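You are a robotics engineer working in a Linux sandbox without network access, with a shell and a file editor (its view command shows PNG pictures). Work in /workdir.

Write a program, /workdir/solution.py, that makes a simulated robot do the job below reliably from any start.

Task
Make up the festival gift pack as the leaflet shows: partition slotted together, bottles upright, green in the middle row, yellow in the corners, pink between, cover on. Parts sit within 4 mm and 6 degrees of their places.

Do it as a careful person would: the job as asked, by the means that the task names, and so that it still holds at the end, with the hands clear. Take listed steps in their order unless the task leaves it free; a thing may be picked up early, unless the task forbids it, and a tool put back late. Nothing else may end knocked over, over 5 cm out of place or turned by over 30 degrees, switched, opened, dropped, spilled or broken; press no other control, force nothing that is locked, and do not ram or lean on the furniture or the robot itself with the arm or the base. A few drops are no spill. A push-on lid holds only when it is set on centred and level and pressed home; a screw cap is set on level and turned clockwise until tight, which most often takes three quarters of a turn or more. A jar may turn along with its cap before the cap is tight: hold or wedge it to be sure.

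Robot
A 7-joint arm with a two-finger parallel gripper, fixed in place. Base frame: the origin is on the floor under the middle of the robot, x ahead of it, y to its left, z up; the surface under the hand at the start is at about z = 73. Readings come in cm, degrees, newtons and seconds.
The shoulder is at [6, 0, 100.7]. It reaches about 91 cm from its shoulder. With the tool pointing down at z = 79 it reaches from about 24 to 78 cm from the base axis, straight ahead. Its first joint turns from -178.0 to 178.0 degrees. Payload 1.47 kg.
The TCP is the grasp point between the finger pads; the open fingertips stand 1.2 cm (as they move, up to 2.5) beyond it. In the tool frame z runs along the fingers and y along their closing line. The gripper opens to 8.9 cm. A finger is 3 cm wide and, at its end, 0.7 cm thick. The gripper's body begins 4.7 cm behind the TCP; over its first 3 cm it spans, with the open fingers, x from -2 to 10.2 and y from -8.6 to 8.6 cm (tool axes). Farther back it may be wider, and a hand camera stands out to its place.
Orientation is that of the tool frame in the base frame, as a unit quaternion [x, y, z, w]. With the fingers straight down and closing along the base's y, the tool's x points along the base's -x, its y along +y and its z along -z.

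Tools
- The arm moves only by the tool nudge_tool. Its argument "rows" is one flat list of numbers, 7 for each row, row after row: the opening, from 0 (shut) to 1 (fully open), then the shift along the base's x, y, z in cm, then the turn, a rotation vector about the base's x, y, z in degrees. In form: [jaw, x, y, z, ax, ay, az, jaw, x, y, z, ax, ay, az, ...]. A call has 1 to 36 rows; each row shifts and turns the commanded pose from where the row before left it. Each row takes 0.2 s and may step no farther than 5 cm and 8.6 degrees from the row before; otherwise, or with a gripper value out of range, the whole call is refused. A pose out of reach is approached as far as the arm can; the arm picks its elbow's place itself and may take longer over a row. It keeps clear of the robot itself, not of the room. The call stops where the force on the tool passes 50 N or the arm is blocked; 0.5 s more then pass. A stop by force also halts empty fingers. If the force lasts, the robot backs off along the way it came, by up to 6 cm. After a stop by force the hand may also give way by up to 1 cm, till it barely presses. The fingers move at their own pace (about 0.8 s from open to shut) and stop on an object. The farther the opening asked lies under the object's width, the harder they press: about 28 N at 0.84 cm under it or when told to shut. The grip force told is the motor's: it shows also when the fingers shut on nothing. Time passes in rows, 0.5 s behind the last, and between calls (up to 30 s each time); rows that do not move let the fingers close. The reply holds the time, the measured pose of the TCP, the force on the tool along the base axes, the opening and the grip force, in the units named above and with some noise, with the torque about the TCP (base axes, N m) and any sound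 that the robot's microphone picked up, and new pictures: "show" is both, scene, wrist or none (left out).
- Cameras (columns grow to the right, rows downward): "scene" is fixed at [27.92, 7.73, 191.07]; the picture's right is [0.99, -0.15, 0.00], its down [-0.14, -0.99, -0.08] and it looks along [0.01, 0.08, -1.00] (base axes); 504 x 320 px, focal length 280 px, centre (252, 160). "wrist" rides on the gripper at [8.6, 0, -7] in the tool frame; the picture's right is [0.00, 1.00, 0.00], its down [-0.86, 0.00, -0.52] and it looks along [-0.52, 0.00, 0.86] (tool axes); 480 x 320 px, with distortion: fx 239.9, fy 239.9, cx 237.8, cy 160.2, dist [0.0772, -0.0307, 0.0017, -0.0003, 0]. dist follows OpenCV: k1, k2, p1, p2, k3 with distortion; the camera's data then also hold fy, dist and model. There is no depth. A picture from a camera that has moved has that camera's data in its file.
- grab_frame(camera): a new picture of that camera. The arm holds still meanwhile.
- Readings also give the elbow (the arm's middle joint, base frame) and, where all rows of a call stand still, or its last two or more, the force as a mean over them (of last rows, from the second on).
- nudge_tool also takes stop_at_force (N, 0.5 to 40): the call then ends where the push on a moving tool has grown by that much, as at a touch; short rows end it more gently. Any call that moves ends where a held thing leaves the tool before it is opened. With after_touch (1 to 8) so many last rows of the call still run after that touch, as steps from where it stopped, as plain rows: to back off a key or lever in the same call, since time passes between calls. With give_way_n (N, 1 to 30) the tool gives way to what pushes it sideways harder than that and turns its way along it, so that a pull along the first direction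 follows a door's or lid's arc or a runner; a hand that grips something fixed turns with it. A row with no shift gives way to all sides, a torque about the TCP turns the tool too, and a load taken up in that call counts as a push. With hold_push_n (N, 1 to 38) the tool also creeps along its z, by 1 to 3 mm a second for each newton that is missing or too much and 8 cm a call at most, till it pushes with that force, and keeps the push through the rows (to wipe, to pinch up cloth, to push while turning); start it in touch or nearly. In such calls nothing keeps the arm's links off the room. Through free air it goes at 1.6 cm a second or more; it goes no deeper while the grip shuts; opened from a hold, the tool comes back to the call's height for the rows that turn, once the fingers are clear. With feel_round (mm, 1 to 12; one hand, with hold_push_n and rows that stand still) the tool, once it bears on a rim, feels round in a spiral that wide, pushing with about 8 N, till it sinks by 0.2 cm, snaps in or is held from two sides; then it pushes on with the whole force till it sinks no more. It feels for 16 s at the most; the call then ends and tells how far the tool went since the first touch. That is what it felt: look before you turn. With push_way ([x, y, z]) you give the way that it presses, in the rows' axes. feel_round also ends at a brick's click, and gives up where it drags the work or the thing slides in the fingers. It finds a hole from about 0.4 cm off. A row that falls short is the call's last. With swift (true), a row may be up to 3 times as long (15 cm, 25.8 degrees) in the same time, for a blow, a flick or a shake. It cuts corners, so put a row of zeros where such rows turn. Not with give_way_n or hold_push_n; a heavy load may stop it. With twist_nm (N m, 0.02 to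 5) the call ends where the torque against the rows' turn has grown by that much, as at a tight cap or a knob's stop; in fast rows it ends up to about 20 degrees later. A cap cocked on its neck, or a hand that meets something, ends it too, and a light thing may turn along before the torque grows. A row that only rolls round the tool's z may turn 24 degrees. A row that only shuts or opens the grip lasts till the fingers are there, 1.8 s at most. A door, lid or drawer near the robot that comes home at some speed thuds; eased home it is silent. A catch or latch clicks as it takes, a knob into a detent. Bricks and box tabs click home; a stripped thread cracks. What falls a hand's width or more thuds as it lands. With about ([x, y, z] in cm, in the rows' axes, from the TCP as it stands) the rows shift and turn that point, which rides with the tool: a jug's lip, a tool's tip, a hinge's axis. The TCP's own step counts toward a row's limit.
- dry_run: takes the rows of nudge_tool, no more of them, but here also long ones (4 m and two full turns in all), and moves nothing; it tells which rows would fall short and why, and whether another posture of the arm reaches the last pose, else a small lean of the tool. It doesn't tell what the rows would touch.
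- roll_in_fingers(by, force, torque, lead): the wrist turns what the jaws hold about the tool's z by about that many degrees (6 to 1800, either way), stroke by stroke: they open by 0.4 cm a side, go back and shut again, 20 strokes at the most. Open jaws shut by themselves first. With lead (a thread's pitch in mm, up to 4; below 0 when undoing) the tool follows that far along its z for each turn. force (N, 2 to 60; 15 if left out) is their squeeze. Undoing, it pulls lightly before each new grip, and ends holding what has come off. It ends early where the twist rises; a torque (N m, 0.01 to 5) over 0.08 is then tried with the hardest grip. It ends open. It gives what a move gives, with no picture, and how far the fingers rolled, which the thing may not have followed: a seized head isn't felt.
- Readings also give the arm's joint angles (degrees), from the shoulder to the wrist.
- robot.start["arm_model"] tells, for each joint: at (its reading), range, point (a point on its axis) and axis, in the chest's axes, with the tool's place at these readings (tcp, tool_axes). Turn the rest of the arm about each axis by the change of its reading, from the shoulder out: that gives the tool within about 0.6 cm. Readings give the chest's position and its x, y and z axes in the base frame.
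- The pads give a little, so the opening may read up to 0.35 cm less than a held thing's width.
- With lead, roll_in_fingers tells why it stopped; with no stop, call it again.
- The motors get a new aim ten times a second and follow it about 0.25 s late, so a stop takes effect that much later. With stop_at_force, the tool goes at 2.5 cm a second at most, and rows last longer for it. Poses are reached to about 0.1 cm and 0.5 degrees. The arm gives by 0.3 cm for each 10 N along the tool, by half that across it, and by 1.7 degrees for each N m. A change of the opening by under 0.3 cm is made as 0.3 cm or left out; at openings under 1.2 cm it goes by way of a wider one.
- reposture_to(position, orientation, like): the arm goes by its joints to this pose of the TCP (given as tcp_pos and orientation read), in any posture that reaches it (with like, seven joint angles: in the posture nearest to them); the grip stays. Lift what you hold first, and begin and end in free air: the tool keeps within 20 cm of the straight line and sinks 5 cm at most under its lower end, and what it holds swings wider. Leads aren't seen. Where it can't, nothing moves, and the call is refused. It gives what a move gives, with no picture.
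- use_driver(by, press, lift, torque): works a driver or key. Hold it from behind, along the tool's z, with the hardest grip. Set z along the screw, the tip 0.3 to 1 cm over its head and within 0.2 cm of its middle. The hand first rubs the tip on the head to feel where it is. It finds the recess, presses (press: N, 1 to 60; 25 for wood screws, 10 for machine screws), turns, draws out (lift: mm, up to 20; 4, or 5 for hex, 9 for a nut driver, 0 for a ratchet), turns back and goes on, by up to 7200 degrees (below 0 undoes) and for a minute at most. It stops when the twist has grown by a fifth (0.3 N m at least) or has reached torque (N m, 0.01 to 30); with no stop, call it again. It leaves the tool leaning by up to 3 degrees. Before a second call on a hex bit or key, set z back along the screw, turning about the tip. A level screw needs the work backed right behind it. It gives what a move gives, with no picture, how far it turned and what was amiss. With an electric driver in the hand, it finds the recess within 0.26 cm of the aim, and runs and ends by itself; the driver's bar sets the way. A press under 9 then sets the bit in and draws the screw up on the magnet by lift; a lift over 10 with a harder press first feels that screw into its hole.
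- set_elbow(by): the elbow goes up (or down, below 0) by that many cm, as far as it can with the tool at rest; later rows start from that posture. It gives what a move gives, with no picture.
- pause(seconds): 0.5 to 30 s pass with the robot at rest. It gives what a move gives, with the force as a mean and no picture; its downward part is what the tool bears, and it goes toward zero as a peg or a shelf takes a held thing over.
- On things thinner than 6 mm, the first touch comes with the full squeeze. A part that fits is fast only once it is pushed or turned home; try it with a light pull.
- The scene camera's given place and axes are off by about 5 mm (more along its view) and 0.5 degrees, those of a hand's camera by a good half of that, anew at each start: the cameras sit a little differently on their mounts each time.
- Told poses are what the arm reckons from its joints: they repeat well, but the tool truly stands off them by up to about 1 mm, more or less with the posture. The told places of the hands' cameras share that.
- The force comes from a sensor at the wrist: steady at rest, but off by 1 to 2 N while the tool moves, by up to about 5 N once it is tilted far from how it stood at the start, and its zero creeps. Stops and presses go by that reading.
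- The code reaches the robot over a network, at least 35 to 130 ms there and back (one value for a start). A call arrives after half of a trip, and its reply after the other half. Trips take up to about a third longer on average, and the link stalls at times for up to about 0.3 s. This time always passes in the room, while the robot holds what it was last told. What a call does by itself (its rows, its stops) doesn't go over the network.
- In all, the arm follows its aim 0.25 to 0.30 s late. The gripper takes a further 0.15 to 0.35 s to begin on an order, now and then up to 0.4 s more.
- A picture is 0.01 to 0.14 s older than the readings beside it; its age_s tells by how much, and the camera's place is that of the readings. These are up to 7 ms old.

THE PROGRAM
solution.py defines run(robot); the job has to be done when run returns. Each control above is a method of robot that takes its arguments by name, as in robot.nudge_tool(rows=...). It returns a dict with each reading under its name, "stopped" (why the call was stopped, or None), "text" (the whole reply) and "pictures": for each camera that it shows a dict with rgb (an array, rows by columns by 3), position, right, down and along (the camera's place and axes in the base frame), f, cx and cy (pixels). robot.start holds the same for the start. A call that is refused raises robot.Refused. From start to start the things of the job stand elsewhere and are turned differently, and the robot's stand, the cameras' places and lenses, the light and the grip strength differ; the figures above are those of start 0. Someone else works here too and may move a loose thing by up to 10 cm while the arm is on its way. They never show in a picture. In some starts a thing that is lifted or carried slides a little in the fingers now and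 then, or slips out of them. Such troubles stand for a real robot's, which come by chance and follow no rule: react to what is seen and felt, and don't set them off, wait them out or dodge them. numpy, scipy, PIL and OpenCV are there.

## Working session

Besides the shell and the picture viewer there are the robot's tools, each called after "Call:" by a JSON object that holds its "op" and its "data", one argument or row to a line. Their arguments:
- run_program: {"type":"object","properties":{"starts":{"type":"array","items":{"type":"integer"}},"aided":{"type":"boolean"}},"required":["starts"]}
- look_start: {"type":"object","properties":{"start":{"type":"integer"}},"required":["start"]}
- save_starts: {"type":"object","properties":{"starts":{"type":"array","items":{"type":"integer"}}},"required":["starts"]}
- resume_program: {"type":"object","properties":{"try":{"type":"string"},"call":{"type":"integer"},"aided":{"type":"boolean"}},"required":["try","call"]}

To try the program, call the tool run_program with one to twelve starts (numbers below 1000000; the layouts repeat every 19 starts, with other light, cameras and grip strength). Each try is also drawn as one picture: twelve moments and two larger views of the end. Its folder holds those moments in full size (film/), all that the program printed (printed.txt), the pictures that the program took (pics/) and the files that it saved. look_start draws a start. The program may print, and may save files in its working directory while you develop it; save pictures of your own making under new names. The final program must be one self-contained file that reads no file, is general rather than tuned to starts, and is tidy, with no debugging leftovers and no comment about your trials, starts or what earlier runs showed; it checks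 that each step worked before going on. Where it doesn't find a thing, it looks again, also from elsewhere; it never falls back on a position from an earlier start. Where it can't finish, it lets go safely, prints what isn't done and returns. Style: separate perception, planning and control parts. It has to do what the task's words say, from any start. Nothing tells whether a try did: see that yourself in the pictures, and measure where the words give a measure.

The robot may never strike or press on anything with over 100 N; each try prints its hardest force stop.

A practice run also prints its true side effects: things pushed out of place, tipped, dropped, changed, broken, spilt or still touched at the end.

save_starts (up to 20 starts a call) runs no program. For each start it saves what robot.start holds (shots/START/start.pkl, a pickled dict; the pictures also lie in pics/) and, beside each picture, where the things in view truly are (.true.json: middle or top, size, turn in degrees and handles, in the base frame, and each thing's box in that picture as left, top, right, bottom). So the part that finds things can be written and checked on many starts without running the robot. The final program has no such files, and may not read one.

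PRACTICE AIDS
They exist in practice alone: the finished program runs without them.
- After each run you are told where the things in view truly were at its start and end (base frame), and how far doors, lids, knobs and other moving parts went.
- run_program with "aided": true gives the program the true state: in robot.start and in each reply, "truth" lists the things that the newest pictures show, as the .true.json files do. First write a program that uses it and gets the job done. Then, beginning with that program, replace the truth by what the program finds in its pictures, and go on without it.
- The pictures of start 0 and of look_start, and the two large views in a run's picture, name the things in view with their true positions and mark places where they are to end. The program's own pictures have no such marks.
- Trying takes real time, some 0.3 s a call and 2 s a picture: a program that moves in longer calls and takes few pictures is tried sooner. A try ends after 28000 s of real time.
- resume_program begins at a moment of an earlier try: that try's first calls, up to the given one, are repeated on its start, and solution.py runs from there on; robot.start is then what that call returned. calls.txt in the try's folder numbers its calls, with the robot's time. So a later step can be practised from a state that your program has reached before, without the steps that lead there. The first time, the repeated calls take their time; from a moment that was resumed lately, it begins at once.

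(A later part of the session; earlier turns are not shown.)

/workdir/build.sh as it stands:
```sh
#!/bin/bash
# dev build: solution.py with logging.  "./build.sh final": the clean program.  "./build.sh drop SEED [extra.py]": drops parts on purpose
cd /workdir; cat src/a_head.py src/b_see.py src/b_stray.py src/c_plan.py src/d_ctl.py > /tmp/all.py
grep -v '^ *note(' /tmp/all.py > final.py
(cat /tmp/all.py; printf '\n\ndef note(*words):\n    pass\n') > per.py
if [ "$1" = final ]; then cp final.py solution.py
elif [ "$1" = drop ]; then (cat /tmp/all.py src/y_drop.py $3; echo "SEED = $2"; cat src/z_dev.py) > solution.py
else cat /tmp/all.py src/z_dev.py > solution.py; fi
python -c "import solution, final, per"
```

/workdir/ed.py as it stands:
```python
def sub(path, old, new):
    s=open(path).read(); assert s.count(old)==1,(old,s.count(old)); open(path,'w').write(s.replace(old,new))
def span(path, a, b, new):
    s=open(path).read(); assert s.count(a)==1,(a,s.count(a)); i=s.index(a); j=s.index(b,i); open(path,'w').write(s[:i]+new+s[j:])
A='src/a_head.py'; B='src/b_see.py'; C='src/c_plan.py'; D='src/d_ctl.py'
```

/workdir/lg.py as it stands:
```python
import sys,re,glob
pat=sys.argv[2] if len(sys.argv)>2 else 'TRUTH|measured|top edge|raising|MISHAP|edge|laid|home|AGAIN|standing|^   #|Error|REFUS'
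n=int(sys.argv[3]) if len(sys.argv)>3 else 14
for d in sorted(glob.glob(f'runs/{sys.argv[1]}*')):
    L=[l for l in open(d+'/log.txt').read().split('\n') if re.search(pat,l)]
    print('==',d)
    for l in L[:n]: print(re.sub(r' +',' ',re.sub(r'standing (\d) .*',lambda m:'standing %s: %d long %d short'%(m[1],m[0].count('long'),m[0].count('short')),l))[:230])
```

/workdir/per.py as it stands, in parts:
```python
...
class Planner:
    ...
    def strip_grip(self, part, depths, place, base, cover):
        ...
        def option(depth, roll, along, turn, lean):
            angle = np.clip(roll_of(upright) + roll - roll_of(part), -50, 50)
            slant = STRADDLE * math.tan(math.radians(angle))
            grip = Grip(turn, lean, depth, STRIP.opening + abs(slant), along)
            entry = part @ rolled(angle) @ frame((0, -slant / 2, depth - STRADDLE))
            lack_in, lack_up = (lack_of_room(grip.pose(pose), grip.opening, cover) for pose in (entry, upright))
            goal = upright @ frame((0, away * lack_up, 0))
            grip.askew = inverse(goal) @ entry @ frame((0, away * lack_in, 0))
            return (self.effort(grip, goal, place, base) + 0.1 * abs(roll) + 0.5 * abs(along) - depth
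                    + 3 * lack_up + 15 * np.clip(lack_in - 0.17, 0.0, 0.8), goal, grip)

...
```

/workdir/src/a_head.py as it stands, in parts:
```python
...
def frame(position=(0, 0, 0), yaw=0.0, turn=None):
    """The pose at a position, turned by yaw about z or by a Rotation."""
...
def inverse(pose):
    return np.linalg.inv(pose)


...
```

```bash
cd /workdir && python - <<'EOF'
from ed import *
sub(C, "grip.askew = inverse(goal) @ entry @ frame((0, away * lack_in, 0))", "grip.askew = inverse(goal) @ entry @ frame((0, away * max(lack_in, min(lack_up, 0.15)), 0))")
EOF
./build.sh; grep -H "slipped\|left the\|leaves" runs/01*/printed.txt | grep -i "strip" | cut -c1-220 | head -30; echo; grep -c . runs/01*/printed.txt | wc -l; grep -H "MISHAP" runs/01[5-9]*/log.txt | cut -c1-200
```

```text
runs/015_start10/printed.txt:short strip: the part slipped out of the fingers
runs/015_start10/printed.txt:short strip: the part slipped out of the fingers
runs/015_start5/printed.txt:short strip: the part slipped out of the fingers
runs/015_start5/printed.txt:short strip: the part slipped out of the fingers
runs/016_start13/printed.txt:short strip: the part slipped out of the fingers
runs/016_start9/printed.txt:long strip: the part slipped out of the fingers
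runs/019_start33/printed.txt:long strip: the part slipped out of the fingers

55
runs/015_start1/log.txt:#235 MISHAP the part does not go into its place
runs/015_start1/log.txt:#353 MISHAP the part does not go into its place
runs/015_start10/log.txt:#73 MISHAP the part slipped out of the fingers
runs/015_start10/log.txt:#88 MISHAP the part slipped out of the fingers
runs/015_start12/log.txt:#341 MISHAP the arm was stopped: stopped in row 1: the force on the tool passed its limit at 50 N (the readings are from after the stop); the commanded pose is now the measure
runs/015_start2/log.txt:#281 MISHAP the bottle is no longer where it was
runs/015_start2/log.txt:#295 MISHAP the bottle is no longer where it was
runs/015_start2/log.txt:#309 MISHAP the bottle is no longer where it was
runs/015_start2/log.txt:#323 MISHAP the bottle is no longer where it was
runs/015_start2/log.txt:#337 MISHAP the bottle is no longer where it was
runs/015_start2/log.txt:#351 MISHAP the bottle is no longer where it was
runs/015_start5/log.txt:#78 MISHAP the part slipped out of the fingers
runs/015_start5/log.txt:#93 MISHAP the part slipped out of the fingers
runs/016_start13/log.txt:#73 MISHAP the part slipped out of the fingers
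runs/016_start16/log.txt:#166 MISHAP the bottle is no longer where it was
runs/016_start4/log.txt:#156 MISHAP the part slipped out of the fingers
runs/016_start4/log.txt:#174 MISHAP the part slipped out of the fingers
runs/016_start4/log.txt:#282 MISHAP the part slipped out of the fingers
runs/016_start9/log.txt:#22 MISHAP the part slipped out of the fingers
runs/017_start0/log.txt:#24 MISHAP the part slipped out of the fingers
runs/017_start0/log.txt:#121 MISHAP the part slipped out of the fingers
runs/017_start0/log.txt:#223 MISHAP the part slipped out of the fingers
runs/017_start0/log.txt:#246 MISHAP the fingers met something on their way down
runs/017_start0/log.txt:#271 MISHAP the fingers met something on their way down
runs/017_start0/log.txt:#303 MISHAP the part slipped out of the fingers
runs/017_start0/log.txt:#477 MISHAP the part does not go into its place
runs/017_start0/log.txt:#587 MISHAP the part slipped out of the fingers
runs/017_start0/log.txt:#617 MISHAP the part slipped out of the fingers
runs/017_start0/log.txt:#720 MISHAP the part slipped out of the fingers
runs/017_start0/log.txt:#840 MISHAP the part does not go into its place
runs/017_start0/log.txt:#958 MISHAP the part slipped out of the fingers
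runs/017_start0/log.txt:#1014 MISHAP the part slipped out of the fingers
runs/017_start0/log.txt:#1133 MISHAP the part slipped out of the fingers
runs/017_start0/log.txt:#1163 MISHAP the part slipped out of the fingers
runs/017_start11/log.txt:#24 MISHAP the part slipped out of the fingers
runs/017_start11/log.txt:#69 MISHAP the part slipped out of the fingers
runs/017_start11/log.txt:#107 MISHAP the part slipped out of the fingers
runs/017_start11/log.txt:#146 MISHAP the part slipped out of the fingers
runs/017_start11/log.txt:#257 MISHAP the part does not go into its place
runs/017_start11/log.txt:#378 MISHAP the part slipped out of the fingers
runs/017_start11/log.txt:#482 MISHAP the part slipped out of the fingers
runs/017_start11/log.txt:#587 MISHAP the part does not go into its place
runs/017_start11/log.txt:#692 MISHAP the bottle is no longer where it was
runs/017_start11/log.txt:#798 MISHAP the part does not go into its place
runs/017_start11/log.txt:#832 MISHAP the part slipped out of the fingers
runs/017_start11/log.txt:#937 MISHAP the part does not go into its place
runs/017_start11/log.txt:#1070 MISHAP the part slipped out of the fingers
runs/017_start11/log.txt:#1096 MISHAP the part slipped out of the fingers
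runs/017_start14/log.txt:#23 MISHAP the part slipped out of the fingers
runs/017_start14/log.txt:#69 MISHAP the part slipped out of the fingers
runs/017_start14/log.txt:#94 MISHAP the fingers met something on their way down
runs/017_start14/log.txt:#119 MISHAP the fingers met something on their way down
runs/017_start14/log.txt:#150 MISHAP the part slipped out of the fingers
runs/017_start14/log.txt:#322 MISHAP the part does not go into its place
runs/017_start14/log.txt:#432 MISHAP the part slipped out of the fingers
runs/017_start14/log.txt:#473 MISHAP the part slipped out of the fingers
runs/017_start14/log.txt:#504 MISHAP the part slipped out of the fingers
runs/017_start14/log.txt:#520 MISHAP the part slipped out of the fingers
runs/017_start14/log.txt:#624 MISHAP the part slipped out of the fingers
runs/017_start14/log.txt:#733 MISHAP the bottle is no longer where it was
runs/017_start14/log.txt:#957 MISHAP the part does not go into its place
runs/017_start14/log.txt:#1078 MISHAP the part slipped out of the fingers
runs/017_start14/log.txt:#1126 MISHAP the part slipped out of the fingers
runs/017_start14/log.txt:#1175 MISHAP the part slipped out of the fingers
runs/017_start2/log.txt:#25 MISHAP the part slipped out of the fingers
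runs/017_start2/log.txt:#64 MISHAP the part slipped out of the fingers
runs/017_start2/log.txt:#95 MISHAP the part slipped out of the fingers
runs/017_start2/log.txt:#112 MISHAP the part slipped out of the fingers
runs/017_start2/log.txt:#180 MISHAP the part slipped out of the fingers
runs/017_start2/log.txt:#284 MISHAP the part slipped out of the fingers
runs/017_start2/log.txt:#411 MISHAP the part slipped out of the fingers
runs/017_start2/log.txt:#452 MISHAP the part slipped out of the fingers
runs/017_start2/log.txt:#493 MISHAP the part slipped out of the fingers
runs/017_start2/log.txt:#534 MISHAP the part slipped out of the fingers
runs/017_start2/log.txt:#582 MISHAP the part slipped out of the fingers
runs/017_start6/log.txt:#23 MISHAP the part slipped out of the fingers
runs/017_start6/log.txt:#62 MISHAP the part slipped out of the fingers
runs/017_start6/log.txt:#90 MISHAP the part slipped out of the fingers
runs/017_start6/log.txt:#226 MISHAP the fingers met something on their way down
runs/017_start6/log.txt:#258 MISHAP the part slipped out of the fingers
runs/017_start6/log.txt:#359 MISHAP the part does not go into its place
runs/017_start6/log.txt:#529 MISHAP the part does not go into its place
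runs/017_start6/log.txt:#635 MISHAP the part slipped out of the fingers
runs/017_start6/log.txt:#676 MISHAP the part slipped out of the fingers
runs/017_start6/log.txt:#794 MISHAP the part slipped out of the fingers
runs/017_start6/log.txt:#835 MISHAP the part slipped out of the fingers
runs/017_start6/log.txt:#872 MISHAP the part slipped out of the fingers
runs/017_start6/log.txt:#950 MISHAP the part slipped out of the fingers
runs/017_start6/log.txt:#1001 MISHAP the part slipped out of the fingers
runs/017_start8/log.txt:#23 MISHAP the part slipped out of the fingers
runs/017_start8/log.txt:#60 MISHAP the part slipped out of the fingers
runs/017_start8/log.txt:#99 MISHAP the part slipped out of the fingers
runs/017_start8/log.txt:#117 MISHAP the part slipped out of the fingers
runs/017_start8/log.txt:#214 MISHAP the part slipped out of the fingers
runs/017_start8/log.txt:#257 MISHAP the part slipped out of the fingers
runs/017_start8/log.txt:#336 MISHAP the part slipped out of the fingers
runs/017_start8/log.txt:#377 MISHAP the part slipped out of the fingers
runs/017_start8/log.txt:#418 MISHAP the part slipped out of the fingers
runs/017_start8/log.txt:#447 MISHAP the bottle is no longer where it was
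runs/017_start8/log.txt:#473 MISHAP the part slipped out of the fingers
runs/017_start8/log.txt:#576 MISHAP the part slipped out of the fingers
runs/017_start8/log.txt:#618 MISHAP the part slipped out of the fingers
runs/017_start8/log.txt:#658 MISHAP the part slipped out of the fingers
runs/017_start8/log.txt:#684 MISHAP the part slipped out of the fingers
runs/018_start21/log.txt:#235 MISHAP the bottle is no longer where it was
runs/018_start21/log.txt:#250 MISHAP the bottle is no longer where it was
runs/018_start21/log.txt:#265 MISHAP the bottle is no longer where it was
runs/018_start21/log.txt:#358 MISHAP the arm was stopped: stopped in row 11: the force on the tool passed its limit at 59 N (the readings are from after the stop); the commanded pose is now the measur
runs/018_start21/log.txt:#388 MISHAP the arm was stopped: stopped in row 11: the force on the tool passed its limit at 60 N (the readings are from after the stop); the commanded pose is now the measur
runs/018_start21/log.txt:#418 MISHAP the arm was stopped: stopped in row 11: the force on the tool passed its limit at 60 N (the readings are from after the stop); the commanded pose is now the measur
runs/018_start21/log.txt:#447 MISHAP the arm was stopped: stopped in row 11: the force on the tool passed its limit at 58 N (the readings are from after the stop); the commanded pose is now the measur
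runs/018_start21/log.txt:#468 MISHAP the bottle is no longer where it was
runs/018_start23/log.txt:#273 MISHAP the arm fell short of its aim
runs/018_start23/log.txt:#298 MISHAP the arm fell short of its aim
runs/018_start24/log.txt:#141 MISHAP the part slipped out of the fingers
runs/018_start24/log.txt:#237 MISHAP the part slipped out of the fingers
runs/018_start24/log.txt:#255 MISHAP the part slipped out of the fingers
runs/019_start33/log.txt:#22 MISHAP the part slipped out of the fingers
runs/019_start33/log.txt:#37 MISHAP the fingers met something on their way down
runs/019_start33/log.txt:#52 MISHAP the fingers met something on their way down
runs/019_start33/log.txt:#67 MISHAP the fingers met something on their way down
runs/019_start33/log.txt:#82 MISHAP the fingers met something on their way down
runs/019_start33/log.txt:#97 MISHAP the fingers met something on their way down
```

Call:
{"op": "run_program", "data": {
  "starts": [33,9,13,10,36,37,38,39],
  "aided": true
}}

```text
start 33: the program ran to its end; ended at 404 s after 159 calls; force stops 0; side effects: none; picture: runs/023_start33/film.png
truly, at the start (base frame, cm): gift pack base middle [39.4, 47.6, 76.0], turned 153.0 degrees; gift pack cover middle [16.1, 77.6, 79.5], turned -48.0 degrees; long partition strip middle [6.4, 68.8, 76.8], turned -48.0 degrees; long partition strip middle [8.1, 70.3, 76.8], turned -48.0 degrees; short partition strip middle [1.3, 64.1, 76.8], turned -48.0 degrees; short partition strip middle [3.0, 65.7, 76.8], turned -48.0 degrees; short partition strip middle [4.7, 67.2, 76.8], turned -48.0 degrees; mango sherbet bottle middle [49.8, 14.3, 80.0], turned 70.0 degrees; rose sherbet bottle middle [56.0, 9.8, 80.0], turned -131.0 degrees;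 rose sherbet bottle middle [60.9, 13.7, 80.0], turned 43.0 degrees; mango sherbet bottle middle [55.4, 19.5, 80.0], turned 52.0 degrees; khus sherbet bottle middle [44.3, 20.1, 80.0], turned 16.0 degrees; khus sherbet bottle middle [49.9, 25.3, 80.0], turned 61.0 degrees; khus sherbet bottle middle [55.4, 30.5, 80.0], turned 43.0 degrees; khus sherbet bottle middle [60.9, 35.8, 80.0], turned 25.0 degrees; mango sherbet bottle middle [60.9, 24.7, 80.0], turned 34.0 degrees
truly, at the end (base frame, cm): gift pack base middle [39.4, 47.6, 76.0], turned 153.0 degrees; gift pack cover middle [16.1, 77.6, 79.5], turned -48.0 degrees; long partition strip middle [40.7, 50.0, 76.8], turned 153.0 degrees; long partition strip middle [8.1, 70.3, 76.8], turned -48.0 degrees; short partition strip middle [1.3, 64.1, 76.8], turned -48.0 degrees; short partition strip middle [3.0, 65.7, 76.8], turned -48.0 degrees; short partition strip middle [4.7, 67.2, 76.8], turned -48.0 degrees; mango sherbet bottle middle [49.8, 14.3, 80.0], turned 70.0 degrees; rose sherbet bottle middle [56.0, 9.8, 80.0], turned -131.0 degrees; rose sherbet bottle middle [60.9, 13.7, 80.0], turned 43.0 degrees; mango sherbet bottle middle [55.4, 19.5, 80.0], turned 52.0 degrees; khus sherbet bottle middle [44.3, 20.1, 80.0], turned 16.0 degrees; khus sherbet bottle middle [49.9, 25.3, 80.0], turned 61.0 degrees; khus sherbet bottle middle [55.4, 30.5, 80.0], turned 43.0 degrees; khus sherbet bottle middle [60.9, 35.8, 80.0], turned 25.0 degrees; mango sherbet bottle middle [60.9, 24.7, 80.0], turned 34.0 degrees
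long strip: the strip is no longer where it was
long strip: the strip is no longer where it was
long strip: the strip is no longer where it was
long strip: the strip is no longer where it was
long strip: the strip is no longer where it was
long strip: the strip is no longer where it was
Stopped: the long strip could not be put in its place.
Not put in place: long strip, short strip, short strip, short strip, green bottle, green bottle, green bottle, green bottle, pink bottle, pink bottle, pink bottle, pink bottle, yellow bottle, yellow bottle, yellow bottle, yellow bottle, cover

start 9: the program ran to its end; ended at 897 s after 364 calls; force stops 0; side effects: none; picture: runs/023_start9/film.png
truly, at the start (base frame, cm): gift pack base middle [28.6, 41.9, 76.0], turned -51.0 degrees; gift pack cover middle [16.9, 72.5, 79.5], turned -42.0 degrees; long partition strip middle [8.1, 62.8, 76.8], turned -42.0 degrees; long partition strip middle [9.7, 64.5, 76.8], turned -42.0 degrees; short partition strip middle [3.5, 57.7, 76.8], turned -42.0 degrees; short partition strip middle [5.0, 59.4, 76.8], turned -42.0 degrees; short partition strip middle [6.6, 61.1, 76.8], turned -42.0 degrees; mango sherbet bottle middle [44.5, 17.3, 80.0], turned 74.0 degrees; rose sherbet bottle middle [49.9, 9.5, 80.0], turned 9.0 degrees; rose sherbet bottle middle [55.5, 17.3, 80.0], turned 47.0 degrees; mango sherbet bottle middle [49.7, 22.8, 80.0], turned 56.0 degrees; khus sherbet bottle middle [38.7, 22.8, 80.0], turned 20.0 degrees; khus sherbet bottle middle [43.9, 28.3, 80.0], turned 65.0 degrees; khus sherbet bottle middle [49.1, 33.8, 80.0], turned 47.0 degrees; khus sherbet bottle middle [54.3, 39.4, 80.0], turned 29.0 degrees; mango sherbet bottle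 middle [54.9, 28.3, 80.0], turned 38.0 degrees
truly, at the end (base frame, cm): gift pack base middle [28.6, 42.0, 76.0], turned -51.0 degrees; gift pack cover middle [28.5, 41.9, 83.7], turned -51.0 degrees; long partition strip middle [26.5, 40.3, 76.8], turned -51.0 degrees; short partition strip middle [31.9, 37.8, 76.8], turned -141.0 degrees; short partition strip middle [25.2, 46.1, 76.8], turned -141.0 degrees; mango sherbet bottle middle [37.7, 39.1, 80.0], turned 100.0 degrees; rose sherbet bottle middle [22.8, 40.7, 80.0], turned 64.0 degrees; rose sherbet bottle middle [31.0, 47.2, 80.0], turned 89.0 degrees; mango sherbet bottle middle [27.7, 51.4, 80.0], turned 95.0 degrees; khus sherbet bottle middle [30.2, 39.9, 80.0], turned 44.0 degrees; khus sherbet bottle middle [26.9, 43.9, 80.0], turned 92.0 degrees; khus sherbet bottle middle [23.7, 48.1, 80.0], turned 79.0 degrees; khus sherbet bottle middle [33.5, 35.8, 80.0], turned 41.0 degrees; mango sherbet bottle middle [19.5, 44.8, 80.0], turned 82.0 degrees; rose sherbet bottle middle [34.4, 43.1, 80.0], turned 63.0 degrees; rose sherbet bottle middle [26.1, 36.6, 80.0], turned 108.0 degrees
short strip: the part slipped out of the fingers
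The gift pack is made up.

start 13: the program ran to its end; ended at 879 s after 360 calls; force stops 0; side effects: none; picture: runs/023_start13/film.png
truly, at the start (base frame, cm): gift pack base middle [36.4, 49.8, 76.0], turned 93.0 degrees; gift pack cover middle [18.8, 75.1, 79.5], turned -46.0 degrees; long partition strip middle [9.3, 66.0, 76.8], turned -46.0 degrees; long partition strip middle [11.0, 67.6, 76.8], turned -46.0 degrees; short partition strip middle [4.3, 61.2, 76.8], turned -46.0 degrees; short partition strip middle [6.0, 62.8, 76.8], turned -46.0 degrees; short partition strip middle [7.7, 64.4, 76.8], turned -46.0 degrees; mango sherbet bottle middle [50.1, 19.8, 80.0], turned 72.0 degrees; rose sherbet bottle middle [55.7, 14.2, 80.0], turned 63.0 degrees; rose sherbet bottle middle [61.1, 19.6, 80.0], turned 45.0 degrees; mango sherbet bottle middle [55.4, 25.2, 80.0], turned 54.0 degrees; khus sherbet bottle middle [44.4, 25.5, 80.0], turned 18.0 degrees; khus sherbet bottle middle [49.7, 30.9, 80.0], turned 63.0 degrees; khus sherbet bottle middle [55.1, 36.2, 80.0], turned 45.0 degrees; khus sherbet bottle middle [58.9, 42.6, 80.0], turned -69.0 degrees; mango sherbet bottle middle [60.8, 30.6, 80.0], turned 36.0 degrees
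truly, at the end (base frame, cm): gift pack base middle [36.5, 49.8, 76.0], turned 93.0 degrees; gift pack cover middle [36.4, 49.7, 83.7], turned -87.0 degrees; long partition strip middle [39.1, 50.0, 76.8], turned -87.0 degrees; long partition strip middle [33.8, 49.7, 76.8], turned -87.0 degrees; short partition strip middle [36.7, 44.5, 76.8], turned -177.0 degrees; short partition strip middle [36.2, 55.1, 76.8], turned -177.0 degrees; mango sherbet bottle middle [31.6, 41.6, 80.0], turned 106.0 degrees; rose sherbet bottle middle [31.0, 52.2, 80.0], turned 111.0 degrees; rose sherbet bottle middle [41.9, 47.4, 80.0], turned 79.0 degrees; mango sherbet bottle middle [41.4, 57.9, 80.0], turned 86.0 degrees; khus sherbet bottle middle [36.8, 41.7, 80.0], turned 39.0 degrees; khus sherbet bottle middle [36.6, 47.2, 80.0], turned 84.0 degrees; khus sherbet bottle middle [36.3, 52.4, 80.0], turned 69.0 degrees; khus sherbet bottle middle [36.1, 57.6, 80.0], turned -45.0 degrees; mango sherbet bottle middle [42.1, 42.1, 80.0], turned 56.0 degrees; rose sherbet bottle middle [41.6, 52.7, 80.0], turned 60.0 degrees
green bottle: the part slipped out of the fingers
The gift pack is made up.

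start 10: the program ran to its end; ended at 835 s after 338 calls; force stops 0; side effects: none; picture: runs/023_start10/film.png
truly, at the start (base frame, cm): gift pack base middle [32.2, 34.4, 76.0], turned -51.0 degrees; gift pack cover middle [15.1, 64.0, 79.5], turned -42.0 degrees; long partition strip middle [6.4, 54.2, 76.8], turned -42.0 degrees; long partition strip middle [7.9, 55.9, 76.8], turned -42.0 degrees; short partition strip middle [1.8, 49.1, 76.8], turned -42.0 degrees; short partition strip middle [3.3, 50.8, 76.8], turned -42.0 degrees; short partition strip middle [4.8, 52.5, 76.8], turned -42.0 degrees; mango sherbet bottle middle [44.7, 3.4, 80.0], turned 157.0 degrees; rose sherbet bottle middle [51.3, -0.2, 80.0], turned 65.0 degrees; rose sherbet bottle middle [56.5, 5.3, 80.0], turned 47.0 degrees; mango sherbet bottle middle [50.6, 10.8, 80.0], turned 56.0 degrees; khus sherbet bottle middle [38.3, 10.7, 80.0], turned 43.0 degrees; khus sherbet bottle middle [44.8, 16.3, 80.0], turned 65.0 degrees; khus sherbet bottle middle [50.0, 21.8, 80.0], turned 47.0 degrees; khus sherbet bottle middle [55.2, 27.3, 80.0], turned 29.0 degrees; mango sherbet bottle middle [55.8, 16.3, 80.0], turned 38.0 degrees
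truly, at the end (base frame, cm): gift pack base middle [32.2, 34.4, 76.0], turned -51.0 degrees; gift pack cover middle [32.1, 34.3, 83.7], turned -51.0 degrees; long partition strip middle [30.1, 32.7, 76.8], turned -51.0 degrees; short partition strip middle [35.6, 30.2, 76.8], turned -141.0 degrees; short partition strip middle [28.9, 38.5, 76.8], turned -141.0 degrees; mango sherbet bottle middle [33.0, 24.7, 80.0], turned -165.0 degrees; rose sherbet bottle middle [29.7, 28.9, 80.0], turned 116.0 degrees; rose sherbet bottle middle [38.0, 35.6, 80.0], turned 89.0 degrees; mango sherbet bottle middle [41.3, 31.4, 80.0], turned 84.0 degrees; khus sherbet bottle middle [37.2, 28.2, 80.0], turned 68.0 degrees; khus sherbet bottle middle [33.9, 32.2, 80.0], turned 92.0 degrees; khus sherbet bottle middle [30.6, 36.4, 80.0], turned 77.0 degrees; khus sherbet bottle middle [27.3, 40.5, 80.0], turned 63.0 degrees; mango sherbet bottle middle [31.4, 43.8, 80.0], turned 79.0 degrees; rose sherbet bottle middle [34.7, 39.8, 80.0], turned 72.0 degrees; rose sherbet bottle middle [26.3, 33.2, 80.0], turned 119.0 degrees
The gift pack is made up.

start 36: the program ran to its end; ended at 968 s after 396 calls; force stops 0; side effects: none; picture: runs/023_start36/film.png
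truly, at the start (base frame, cm): gift pack base middle [36.9, 33.9, 76.0], turned -78.0 degrees; gift pack cover middle [18.6, 62.2, 79.5], turned -41.0 degrees; long partition strip middle [9.9, 52.4, 76.8], turned -41.0 degrees; long partition strip middle [11.4, 54.1, 76.8], turned -41.0 degrees; short partition strip middle [5.4, 47.2, 76.8], turned -41.0 degrees; short partition strip middle [6.9, 48.9, 76.8], turned -41.0 degrees; short partition strip middle [8.4, 50.6, 76.8], turned -41.0 degrees; mango sherbet bottle middle [51.8, -1.1, 80.0], turned 116.0 degrees; rose sherbet bottle middle [57.9, -4.8, 80.0], turned 67.0 degrees; rose sherbet bottle middle [62.9, 0.9, 80.0], turned 49.0 degrees; mango sherbet bottle middle [55.8, 6.8, 80.0], turned -118.0 degrees; khus sherbet bottle middle [45.8, 5.6, 80.0], turned 22.0 degrees; khus sherbet bottle middle [50.7, 11.3, 80.0], turned 67.0 degrees; khus sherbet bottle middle [55.7, 17.1, 80.0], turned 49.0 degrees; khus sherbet bottle middle [60.6, 22.9, 80.0], turned 31.0 degrees; mango sherbet bottle middle [61.7, 11.9, 80.0], turned 40.0 degrees
truly, at the end (base frame, cm): gift pack base middle [36.9, 33.9, 76.0], turned -78.0 degrees; gift pack cover middle [36.8, 33.9, 83.7], turned -78.0 degrees; long partition strip middle [34.3, 33.5, 76.8], turned -78.0 degrees; short partition strip middle [38.1, 28.8, 76.8], turned -170.0 degrees; short partition strip middle [35.8, 39.1, 76.8], turned -170.0 degrees; mango sherbet bottle middle [33.4, 25.0, 80.0], turned 159.0 degrees; rose sherbet bottle middle [32.3, 30.2, 80.0], turned 121.0 degrees; rose sherbet bottle middle [42.7, 32.4, 80.0], turned 90.0 degrees; mango sherbet bottle middle [40.2, 42.7, 80.0], turned -67.0 degrees; khus sherbet bottle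 middle [38.6, 26.2, 80.0], turned 53.0 degrees; khus sherbet bottle middle [35.1, 41.8, 80.0], turned 110.0 degrees; khus sherbet bottle middle [36.3, 36.5, 80.0], turned 81.0 degrees; khus sherbet bottle middle [37.5, 31.3, 80.0], turned 54.0 degrees; mango sherbet bottle middle [43.8, 27.3, 80.0], turned 64.0 degrees; rose sherbet bottle middle [31.2, 35.4, 80.0], turned 154.0 degrees; rose sherbet bottle middle [41.5, 37.6, 80.0], turned 109.0 degrees
long strip: the part slipped out of the fingers
pink bottle: the part slipped out of the fingers
The gift pack is made up.

start 37: the program ran to its end; ended at 881 s after 348 calls; force stops 0; side effects: none; picture: runs/023_start37/film.png
truly, at the start (base frame, cm): gift pack base middle [31.7, 44.0, 76.0], turned -154.0 degrees; gift pack cover middle [16.5, 69.5, 79.5], turned -55.0 degrees; long partition strip middle [5.8, 61.9, 76.8], turned -55.0 degrees; long partition strip middle [7.7, 63.2, 76.8], turned -55.0 degrees; short partition strip middle [0.2, 57.9, 76.8], turned -55.0 degrees; short partition strip middle [2.1, 59.3, 76.8], turned -55.0 degrees; short partition strip middle [3.9, 60.6, 76.8], turned -55.0 degrees; mango sherbet bottle middle [45.6, 16.3, 80.0], turned 69.0 degrees; rose sherbet bottle middle [51.0, 10.4, 80.0], turned 60.0 degrees; rose sherbet bottle middle [56.6, 15.4, 80.0], turned 42.0 degrees; mango sherbet bottle middle [51.3, 21.4, 80.0], turned 51.0 degrees; khus sherbet bottle middle [40.3, 22.2, 80.0], turned 15.0 degrees; khus sherbet bottle middle [45.9, 27.3, 80.0], turned 60.0 degrees; khus sherbet bottle middle [51.5, 32.4, 80.0], turned 42.0 degrees; khus sherbet bottle middle [57.2, 37.5, 80.0], turned 24.0 degrees; mango sherbet bottle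 middle [56.9, 26.5, 80.0], turned 33.0 degrees
truly, at the end (base frame, cm): gift pack base middle [31.7, 44.0, 76.0], turned -154.0 degrees; gift pack cover middle [31.6, 44.1, 83.7], turned -154.0 degrees; long partition strip middle [30.5, 46.4, 76.8], turned -154.0 degrees; long partition strip middle [32.9, 41.6, 76.8], turned -154.0 degrees; short partition strip middle [31.7, 44.0, 76.8], turned -64.0 degrees; short partition strip middle [36.5, 46.3, 76.8], turned -64.0 degrees; short partition strip middle [26.9, 41.6, 76.8], turned -64.0 degrees; mango sherbet bottle middle [26.9, 35.6, 80.0], turned 106.0 degrees; rose sherbet bottle middle [31.6, 38.1, 80.0], turned 102.0 degrees; rose sherbet bottle middle [31.8, 49.9, 80.0], turned 88.0 degrees; mango sherbet bottle middle [22.2, 45.2, 80.0], turned 96.0 degrees; khus sherbet bottle middle [24.6, 40.5, 80.0], turned 48.0 degrees; khus sherbet bottle middle [29.4, 42.9, 80.0], turned 87.0 degrees; khus sherbet bottle middle [34.2, 45.1, 80.0], turned 65.0 degrees; khus sherbet bottle middle [38.8, 47.4, 80.0], turned 43.0 degrees; mango sherbet bottle middle [36.5, 52.1, 80.0], turned 65.0 degrees
The gift pack is made up.

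start 38: the program ran to its end; ended at 854 s after 343 calls; force stops 0; side effects: none; picture: runs/023_start38/film.png
truly, at the start (base frame, cm): gift pack base middle [31.3, 34.1, 76.0], turned 71.0 degrees; gift pack cover middle [16.3, 65.4, 79.5], turned -38.0 degrees; long partition strip middle [8.3, 55.0, 76.8], turned -38.0 degrees; long partition strip middle [9.7, 56.8, 76.8], turned -38.0 degrees; short partition strip middle [4.1, 49.6, 76.8], turned -38.0 degrees; short partition strip middle [5.5, 51.4, 76.8], turned -38.0 degrees; short partition strip middle [6.9, 53.2, 76.8], turned -38.0 degrees; mango sherbet bottle middle [49.2, 1.7, 80.0], turned 72.0 degrees; rose sherbet bottle middle [54.8, -4.0, 80.0], turned 63.0 degrees; rose sherbet bottle middle [60.3, 1.3, 80.0], turned 45.0 degrees; mango sherbet bottle middle [54.6, 7.0, 80.0], turned 54.0 degrees; khus sherbet bottle middle [41.6, 7.7, 80.0], turned -62.0 degrees; khus sherbet bottle middle [48.9, 14.6, 80.0], turned 51.0 degrees; khus sherbet bottle middle [54.5, 18.0, 80.0], turned 45.0 degrees; khus sherbet bottle middle [59.9, 23.4, 80.0], turned 27.0 degrees; mango sherbet bottle middle [60.1, 12.3, 80.0], turned 36.0 degrees
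truly, at the end (base frame, cm): gift pack base middle [31.3, 34.2, 76.0], turned 71.0 degrees; gift pack cover middle [31.4, 34.1, 83.7], turned -109.0 degrees; long partition strip middle [28.8, 35.0, 76.8], turned -109.0 degrees; long partition strip middle [33.8, 33.2, 76.8], turned -109.0 degrees; short partition strip middle [31.3, 34.2, 76.8], turned 161.0 degrees; short partition strip middle [33.0, 39.1, 76.8], turned 161.0 degrees; short partition strip middle [29.5, 29.1, 76.8], turned 161.0 degrees; mango sherbet bottle middle [33.7, 24.8, 80.0], turned 111.0 degrees; rose sherbet bottle middle [35.4, 29.9, 80.0], turned 110.0 degrees; rose sherbet bottle middle [27.3, 38.4, 80.0], turned 105.0 degrees; mango sherbet bottle middle [23.8, 28.2, 80.0], turned 104.0 degrees; khus sherbet bottle middle [28.6, 26.7, 80.0], turned -26.0 degrees; khus sherbet bottle middle [30.5, 31.6, 80.0], turned 84.0 degrees; khus sherbet bottle middle [32.3, 36.7, 80.0], turned 79.0 degrees; khus sherbet bottle middle [34.0, 41.6, 80.0], turned 59.0 degrees; mango sherbet bottle middle [29.0, 43.4, 80.0], turned 85.0 degrees
The gift pack is made up.

start 39: the program ran to its end; ended at 1060 s after 422 calls; force stops 0; side effects: none; picture: runs/023_start39/film.png
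truly, at the start (base frame, cm): gift pack base middle [30.6, 48.5, 76.0], turned -130.0 degrees; gift pack cover middle [13.9, 79.0, 79.5], turned -44.0 degrees; long partition strip middle [4.9, 69.5, 76.8], turned -44.0 degrees; long partition strip middle [6.5, 71.2, 76.8], turned -44.0 degrees; short partition strip middle [0.1, 64.5, 76.8], turned -44.0 degrees; short partition strip middle [1.7, 66.2, 76.8], turned -44.0 degrees; short partition strip middle [3.3, 67.9, 76.8], turned -44.0 degrees; mango sherbet bottle middle [45.9, 14.9, 80.0], turned 66.0 degrees; rose sherbet bottle middle [52.5, 8.5, 80.0], turned -124.0 degrees; rose sherbet bottle middle [56.8, 13.4, 80.0], turned 39.0 degrees; mango sherbet bottle middle [51.8, 19.7, 80.0], turned 48.0 degrees; khus sherbet bottle middle [40.9, 21.2, 80.0], turned 12.0 degrees; khus sherbet bottle middle [46.8, 25.9, 80.0], turned 57.0 degrees; khus sherbet bottle middle [52.8, 30.6, 80.0], turned 39.0 degrees; khus sherbet bottle middle [58.7, 35.4, 80.0], turned 21.0 degrees; mango sherbet bottle middle [57.8, 24.4, 80.0], turned 30.0 degrees
truly, at the end (base frame, cm): gift pack base middle [30.6, 48.5, 76.0], turned -130.0 degrees; gift pack cover middle [30.5, 48.4, 83.7], turned -130.0 degrees; long partition strip middle [28.5, 50.1, 76.8], turned -130.0 degrees; long partition strip middle [32.6, 46.7, 76.8], turned -130.0 degrees; short partition strip middle [30.6, 48.4, 76.8], turned -40.0 degrees; short partition strip middle [34.0, 52.5, 76.8], turned -40.0 degrees; short partition strip middle [27.1, 44.4, 76.8], turned -40.0 degrees; mango sherbet bottle middle [29.5, 38.9, 80.0], turned 104.0 degrees; rose sherbet bottle middle [33.0, 42.9, 80.0], turned -77.0 degrees; rose sherbet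 bottle middle [24.9, 49.8, 80.0], turned 94.0 degrees; mango sherbet bottle middle [21.4, 45.9, 80.0], turned 98.0 degrees; khus sherbet bottle middle [25.3, 42.3, 80.0], turned 45.0 degrees; khus sherbet bottle middle [28.8, 46.4, 80.0], turned 88.0 degrees; khus sherbet bottle middle [32.2, 50.5, 80.0], turned 68.0 degrees; khus sherbet bottle middle [35.6, 54.5, 80.0], turned 48.0 degrees; mango sherbet bottle middle [31.6, 57.9, 80.0], turned 70.0 degrees
long strip: the strip is no longer where it was
short strip: the part slipped out of the fingers
yellow bottle: the part slipped out of the fingers
The gift pack is made up.
```

```bash
cd /workdir && python lg.py 023_start33 "strip|MISHAP|standing|rack" 30; python lg.py 023_start39 "strip hover|MISHAP|standing|fallen" 30;  grep -h "strip hover" runs/023_start{9,13,10,36,37,38}/log.txt | cut -c1-150; grep -n "def pick_strip" -A14 src_v2/d_ctl.py
```

```text
== runs/023_start33
#19 strips (<[ 6.35 68.69 79.82] yaw -47.5 tilt 0.0> <[ 8.02 70.28 79.82] yaw -47.5 tilt 0.0>)
#20 strip [[ 6.41 68.72 79.82] yaw -47.9 tilt 0.0 sup 0.76 n 98 sd [0.02 0.01 0. 0. 0. 0.05]]
#21 strip hover 8 1.70 0.00 0.00 0 [[ 6.4 68.71 79.82] yaw -47.9 tilt 0.0 sup 0.86 n 85 sd [0. 0.01 0. 0. 0. 0. ]]
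#38 strips (<[ 8.02 70.28 79.82] yaw -47.5 tilt 0.0>)
#39 strip [[ 8.11 70.24 79.82] yaw -47.9 tilt 0.0 sup 0.76 n 98 sd [0.02 0.01 0. 0. 0. 0.05]]
#40 strip hover 8 1.70 0.00 0.48 0 [[ 7.63 69.81 79.82] yaw -47.9 tilt 0.0 sup 0.10 n 7 sd [0. 0.02 0. 0. 0. 0. ]]
#40 MISHAP the strip is no longer where it was
#57 rack short [[ 4.79 67.08 79.71] yaw -47.9 tilt 0.0 sup 1.00 n 383 sd [0. 0. 0.01 0. 0.15 0.05]]
#57 rack long [[ 8.14 70.25 79.72] yaw -47.9 tilt 0.2 sup 0.97 n 463 sd [0. 0. 0.01 0. 0.09 0.03]]
#57 rack short [[ 3.06 65.57 79.72] yaw -47.9 tilt 0.0 sup 0.99 n 379 sd [0. 0. 0.01 0. 0.16 0.06]]
#57 rack short [[ 1.39 63.98 79.7 ] yaw -47.9 tilt 0.2 sup 0.88 n 332 sd [0. 0. 0.01 0. 0.17 0.05]]
#57 standing 1: 1 long 3 short
#60 strips (<[ 8.02 70.28 79.82] yaw -47.5 tilt 0.0>)
#61 strip [[ 8.11 70.23 79.82] yaw -47.8 tilt 0.0 sup 0.64 n 95 sd [0.02 0.01 0. 0. 0. 0.05]]
#62 strip hover 8 1.70 0.00 0.48 0 [[ 7.75 69.91 79.82] yaw -47.8 tilt 0.0 sup 0.15 n 13 sd [0. 0.02 0. 0. 0. 0. ]]
#62 MISHAP the strip is no longer where it was
#79 rack short [[ 4.73 67.15 79.72] yaw -47.9 tilt 0.1 sup 1.00 n 386 sd [0. 0. 0.01 0. 0.15 0.05]]
#79 rack long [[ 8.14 70.25 79.72] yaw -47.9 tilt 0.1 sup 0.97 n 463 sd [0. 0. 0.01 0. 0.1 0.03]]
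#79 rack short [[ 3.06 65.57 79.72] yaw -47.9 tilt 0.0 sup 0.99 n 381 sd [0. 0. 0.01 0. 0.16 0.06]]
#79 rack short [[ 1.25 64.13 79.71] yaw -47.9 tilt 0.3 sup 0.88 n 337 sd [0. 0. 0.01 0. 0.17 0.06]]
#79 standing 1: 1 long 3 short
#82 strips (<[ 8.02 70.28 79.82] yaw -47.5 tilt 0.0>)
#83 strip [[ 8.1 70.22 79.82] yaw -47.9 tilt 0.0 sup 0.56 n 93 sd [0.02 0.01 0. 0. 0. 0.05]]
#84 strip hover 8 1.15 0.00 0.13 0 [[ 7.89 70.04 79.82] yaw -47.9 tilt 0.0 sup 0.07 n 9 sd [0. 0.02 0. 0. 0. 0. ]]
#84 MISHAP the strip is no longer where it was
#101 rack short [[ 4.72 67.15 79.68] yaw -47.9 tilt 0.1 sup 1.00 n 385 sd [0. 0. 0.01 0. 0.16 0.06]]
#101 rack long [[ 8.14 70.25 79.68] yaw -47.9 tilt 0.1 sup 0.97 n 468 sd [0. 0. 0.01 0. 0.1 0.03]]
#101 rack short [[ 3.05 65.56 79.68] yaw -47.9 tilt 0.1 sup 0.99 n 379 sd [0. 0. 0.01 0. 0.16 0.06]]
#101 rack short [[ 1.31 64.05 79.67] yaw -47.9 tilt 0.2 sup 0.87 n 330 sd [0. 0.01 0.01 0. 0.18 0.06]]
#101 standing 1: 1 long 3 short
== runs/023_start39
#21 strip hover 8 1.70 0.00 0.00 0 [[ 4.88 69.58 79.91] yaw -43.8 tilt 0.0 sup 0.97 n 87 sd [0. 0.01 0. 0. 0. 0. ]]
#43 strip hover 16 1.15 0.00 0.28 0 [[ 6.09 70.85 79.91] yaw -43.8 tilt 0.0 sup 0.07 n 5 sd [0. 0.03 0. 0. 0. 0. ]]
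#43 MISHAP the strip is no longer where it was
#59 standing 1: 1 long 3 short
#64 strip hover 8 1.15 0.00 0.12 5 [[ 6.47 71.3 79.91] yaw -43.8 tilt 0.0 sup 0.92 n 67 sd [0. 0.01 0. 0. 0. 0. ]]
#85 strip hover 0 1.70 0.00 -0.00 0 [[ 0.1 64.64 79.91] yaw -43.7 tilt 0.0 sup 0.95 n 70 sd [0. 0.01 0. 0. 0. 0. ]]
#90 MISHAP the part slipped out of the fingers
#106 standing 3: 0 long 2 short
#106 fallen ()
#113 fallen (<[19.38 58.17 81.99] yaw -43.8 tilt 32.5>)
#143 strip hover 0 1.70 0.00 0.00 0 [[ 1.68 66.31 79.91] yaw -43.9 tilt 0.0 sup 0.96 n 71 sd [0. 0.01 0. 0. 0. 0. ]]
#162 strip hover 8 1.70 0.00 0.00 0 [[ 3.29 67.92 79.91] yaw -43.8 tilt 0.0 sup 1.00 n 74 sd [0. 0.01 0. 0. 0. 0. ]]
#325 MISHAP the part slipped out of the fingers
#21 strip hover 0 1.70 0.00 0.00 0 [[ 8.12 62.86 79.92] yaw -42.4 tilt 0.0 sup 0.88 n 73 sd [0.   0.01 0.   0.   0.   0.  ]]
#40 strip hover 0 1.15 0.00 0.01 0 [[ 9.7  64.55 79.92] yaw -42.4 tilt 0.0 sup 0.84 n 67 sd [0.   0.01 0.   0.   0.   0.  ]]
#59 strip hover 0 1.70 0.00 -0.00 0 [[ 3.47 57.8  79.92] yaw -42.4 tilt 0.0 sup 0.93 n 69 sd [0.   0.01 0.   0.   0.   0.  ]]
#85 strip hover 0 1.70 0.00 0.00 0 [[ 3.48 57.7  79.92] yaw -42.3 tilt 0.0 sup 0.93 n 69 sd [0.   0.01 0.   0.   0.   0.  ]]
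#104 strip hover 0 1.70 0.00 0.00 0 [[ 4.97 59.54 79.92] yaw -42.5 tilt 0.0 sup 0.95 n 70 sd [0.   0.01 0.   0.   0.   0.  ]]
#123 strip hover 0 1.70 0.00 0.00 0 [[ 6.54 61.25 79.92] yaw -42.5 tilt 0.0 sup 0.92 n 68 sd [0.   0.01 0.   0.   0.   0.  ]]
#21 strip hover 0 1.70 0.00 0.00 0 [[ 9.3  66.03 79.92] yaw -46.6 tilt 0.0 sup 0.79 n 61 sd [0.   0.01 0.   0.   0.   0.  ]]
#42 strip hover 8 1.15 0.00 0.12 0 [[10.95 67.61 79.92] yaw -46.5 tilt 0.0 sup 0.82 n 70 sd [0.   0.01 0.   0.   0.   0.  ]]
#61 strip hover 0 1.70 0.00 0.00 0 [[ 4.31 61.27 79.92] yaw -46.5 tilt 0.0 sup 0.95 n 70 sd [0. 0. 0. 0. 0. 0.]]
#80 strip hover 0 1.70 0.00 0.00 0 [[ 5.92 62.9  79.92] yaw -46.5 tilt 0.0 sup 0.95 n 70 sd [0. 0. 0. 0. 0. 0.]]
#99 strip hover 0 1.70 0.00 -0.00 0 [[ 7.6  64.5  79.92] yaw -46.5 tilt 0.0 sup 0.95 n 70 sd [0. 0. 0. 0. 0. 0.]]
#21 strip hover 0 1.70 0.00 0.00 0 [[ 6.39 54.2  79.96] yaw -41.9 tilt 0.0 sup 0.85 n 72 sd [0.   0.01 0.   0.   0.   0.  ]]
#40 strip hover 0 1.15 0.00 0.10 0 [[ 7.95 55.91 79.96] yaw -41.9 tilt 0.0 sup 0.79 n 67 sd [0.   0.01 0.   0.   0.   0.  ]]
#59 strip hover 0 1.70 0.00 0.00 0 [[ 1.77 49.11 79.96] yaw -41.9 tilt 0.0 sup 0.95 n 70 sd [0.   0.01 0.   0.   0.   0.  ]]
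#78 strip hover 0 1.70 0.00 0.00 0 [[ 3.27 50.79 79.96] yaw -41.9 tilt 0.0 sup 0.95 n 70 sd [0.   0.01 0.   0.   0.   0.  ]]
#97 strip hover 0 1.70 0.00 0.00 0 [[ 4.81 52.54 79.96] yaw -41.8 tilt 0.0 sup 0.96 n 71 sd [0. 0. 0. 0. 0. 0.]]
#21 strip hover 0 1.70 0.00 -0.00 0 [[ 9.87 52.39 79.9 ] yaw -41.5 tilt 0.0 sup 0.76 n 56 sd [0.   0.01 0.   0.   0.   0.  ]]
#40 strip hover 0 1.15 0.00 0.00 0 [[11.41 54.09 79.9 ] yaw -41.6 tilt 0.0 sup 0.77 n 57 sd [0.   0.01 0.   0.   0.   0.  ]]
#65 strip hover 0 1.15 0.00 0.00 0 [[11.42 54.12 79.9 ] yaw -41.7 tilt 0.0 sup 0.76 n 62 sd [0.   0.01 0.   0.   0.   0.  ]]
#86 strip hover 0 1.70 0.00 0.00 0 [[ 5.3  47.24 79.9 ] yaw -41.6 tilt 0.0 sup 0.88 n 65 sd [0.   0.01 0.   0.   0.   0.  ]]
#105 strip hover 0 1.70 0.00 0.00 0 [[ 6.8  48.98 79.9 ] yaw -41.6 tilt 0.0 sup 0.95 n 70 sd [0.   0.01 0.   0.   0.   0.  ]]
#124 strip hover 0 1.70 0.00 0.00 0 [[ 8.31 50.71 79.9 ] yaw -41.6 tilt 0.0 sup 0.88 n 65 sd [0.   0.01 0.   0.   0.   0.  ]]
#21 strip hover 0 1.70 0.00 -0.00 0 [[ 5.9  61.97 80.07] yaw -54.9 tilt 0.0 sup 1.00 n 76 sd [0.   0.01 0.   0.   0.   0.  ]]
#45 strip hover 0 1.15 0.00 0.04 0 [[ 7.77 63.31 80.07] yaw -55.0 tilt 0.0 sup 0.91 n 72 sd [0.   0.01 0.   0.   0.   0.  ]]
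#64 strip hover 0 1.70 0.00 0.00 0 [[ 0.22 58.08 80.07] yaw -55.0 tilt 0.0 sup 1.00 n 76 sd [0.   0.01 0.   0.   0.   0.  ]]
#83 strip hover 0 1.70 0.00 0.00 0 [[ 2.1  59.38 80.07] yaw -55.0 tilt 0.0 sup 1.00 n 75 sd [0.   0.01 0.   0.   0.   0.  ]]
#102 strip hover 0 1.70 0.00 0.00 0 [[ 3.96 60.74 80.07] yaw -55.0 tilt 0.0 sup 1.00 n 77 sd [0.   0.01 0.   0.   0.   0.  ]]
#21 strip hover 0 1.70 0.00 0.00 0 [[ 8.28 55.05 79.86] yaw -38.0 tilt 0.0 sup 0.77 n 65 sd [0.   0.01 0.   0.   0.   0.  ]]
#42 strip hover 0 1.15 0.00 0.03 0 [[ 9.71 56.85 79.86] yaw -37.9 tilt 0.0 sup 0.85 n 58 sd [0.   0.01 0.   0.   0.   0.  ]]
#64 strip hover 0 1.70 0.00 -0.00 0 [[ 4.01 49.65 79.86] yaw -37.9 tilt 0.0 sup 0.95 n 70 sd [0.   0.01 0.   0.   0.   0.  ]]
#83 strip hover 0 1.70 0.00 0.00 0 [[ 5.44 51.46 79.86] yaw -38.0 tilt 0.0 sup 0.95 n 70 sd [0.   0.01 0.   0.   0.   0.  ]]
#102 strip hover 0 1.70 0.00 0.00 0 [[ 6.81 53.28 79.86] yaw -37.9 tilt 0.0 sup 0.93 n 69 sd [0.   0.01 0.   0.   0.   0.  ]]
415:    def pick_strip(self, place):
416-        part = self.lookout.seek_strip(place.kind)
417-        grip = self.planner.strip_grip(part, place, self.lookout.base, self.lookout.cover)
418-        hover = raised(shifted(grip.pose(part), grip.aside), 5.6 if any(grip.aside) else 3.2)
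419-        view = self.arm.view_from(hover, STRIP.opening)
420-        found = fit([view], StripShape(place.kind), part, (0, 0.3, 0, 0, 0, 0), (0.3, 0.15))
421-        note('strip hover', grip.lean, found)
422-        if not found.holds(0.5):
423-            raise Mishap('the strip is no longer where it was')
424-        self.take(found.pose, grip, place)
425-
426-    def pick_bottle(self, place):
427-        self.take(*self.approach_bottle(self.lookout.next_bottle(place.kind), place), place)
428-
429-    def approach_bottle(self, part, place):
```

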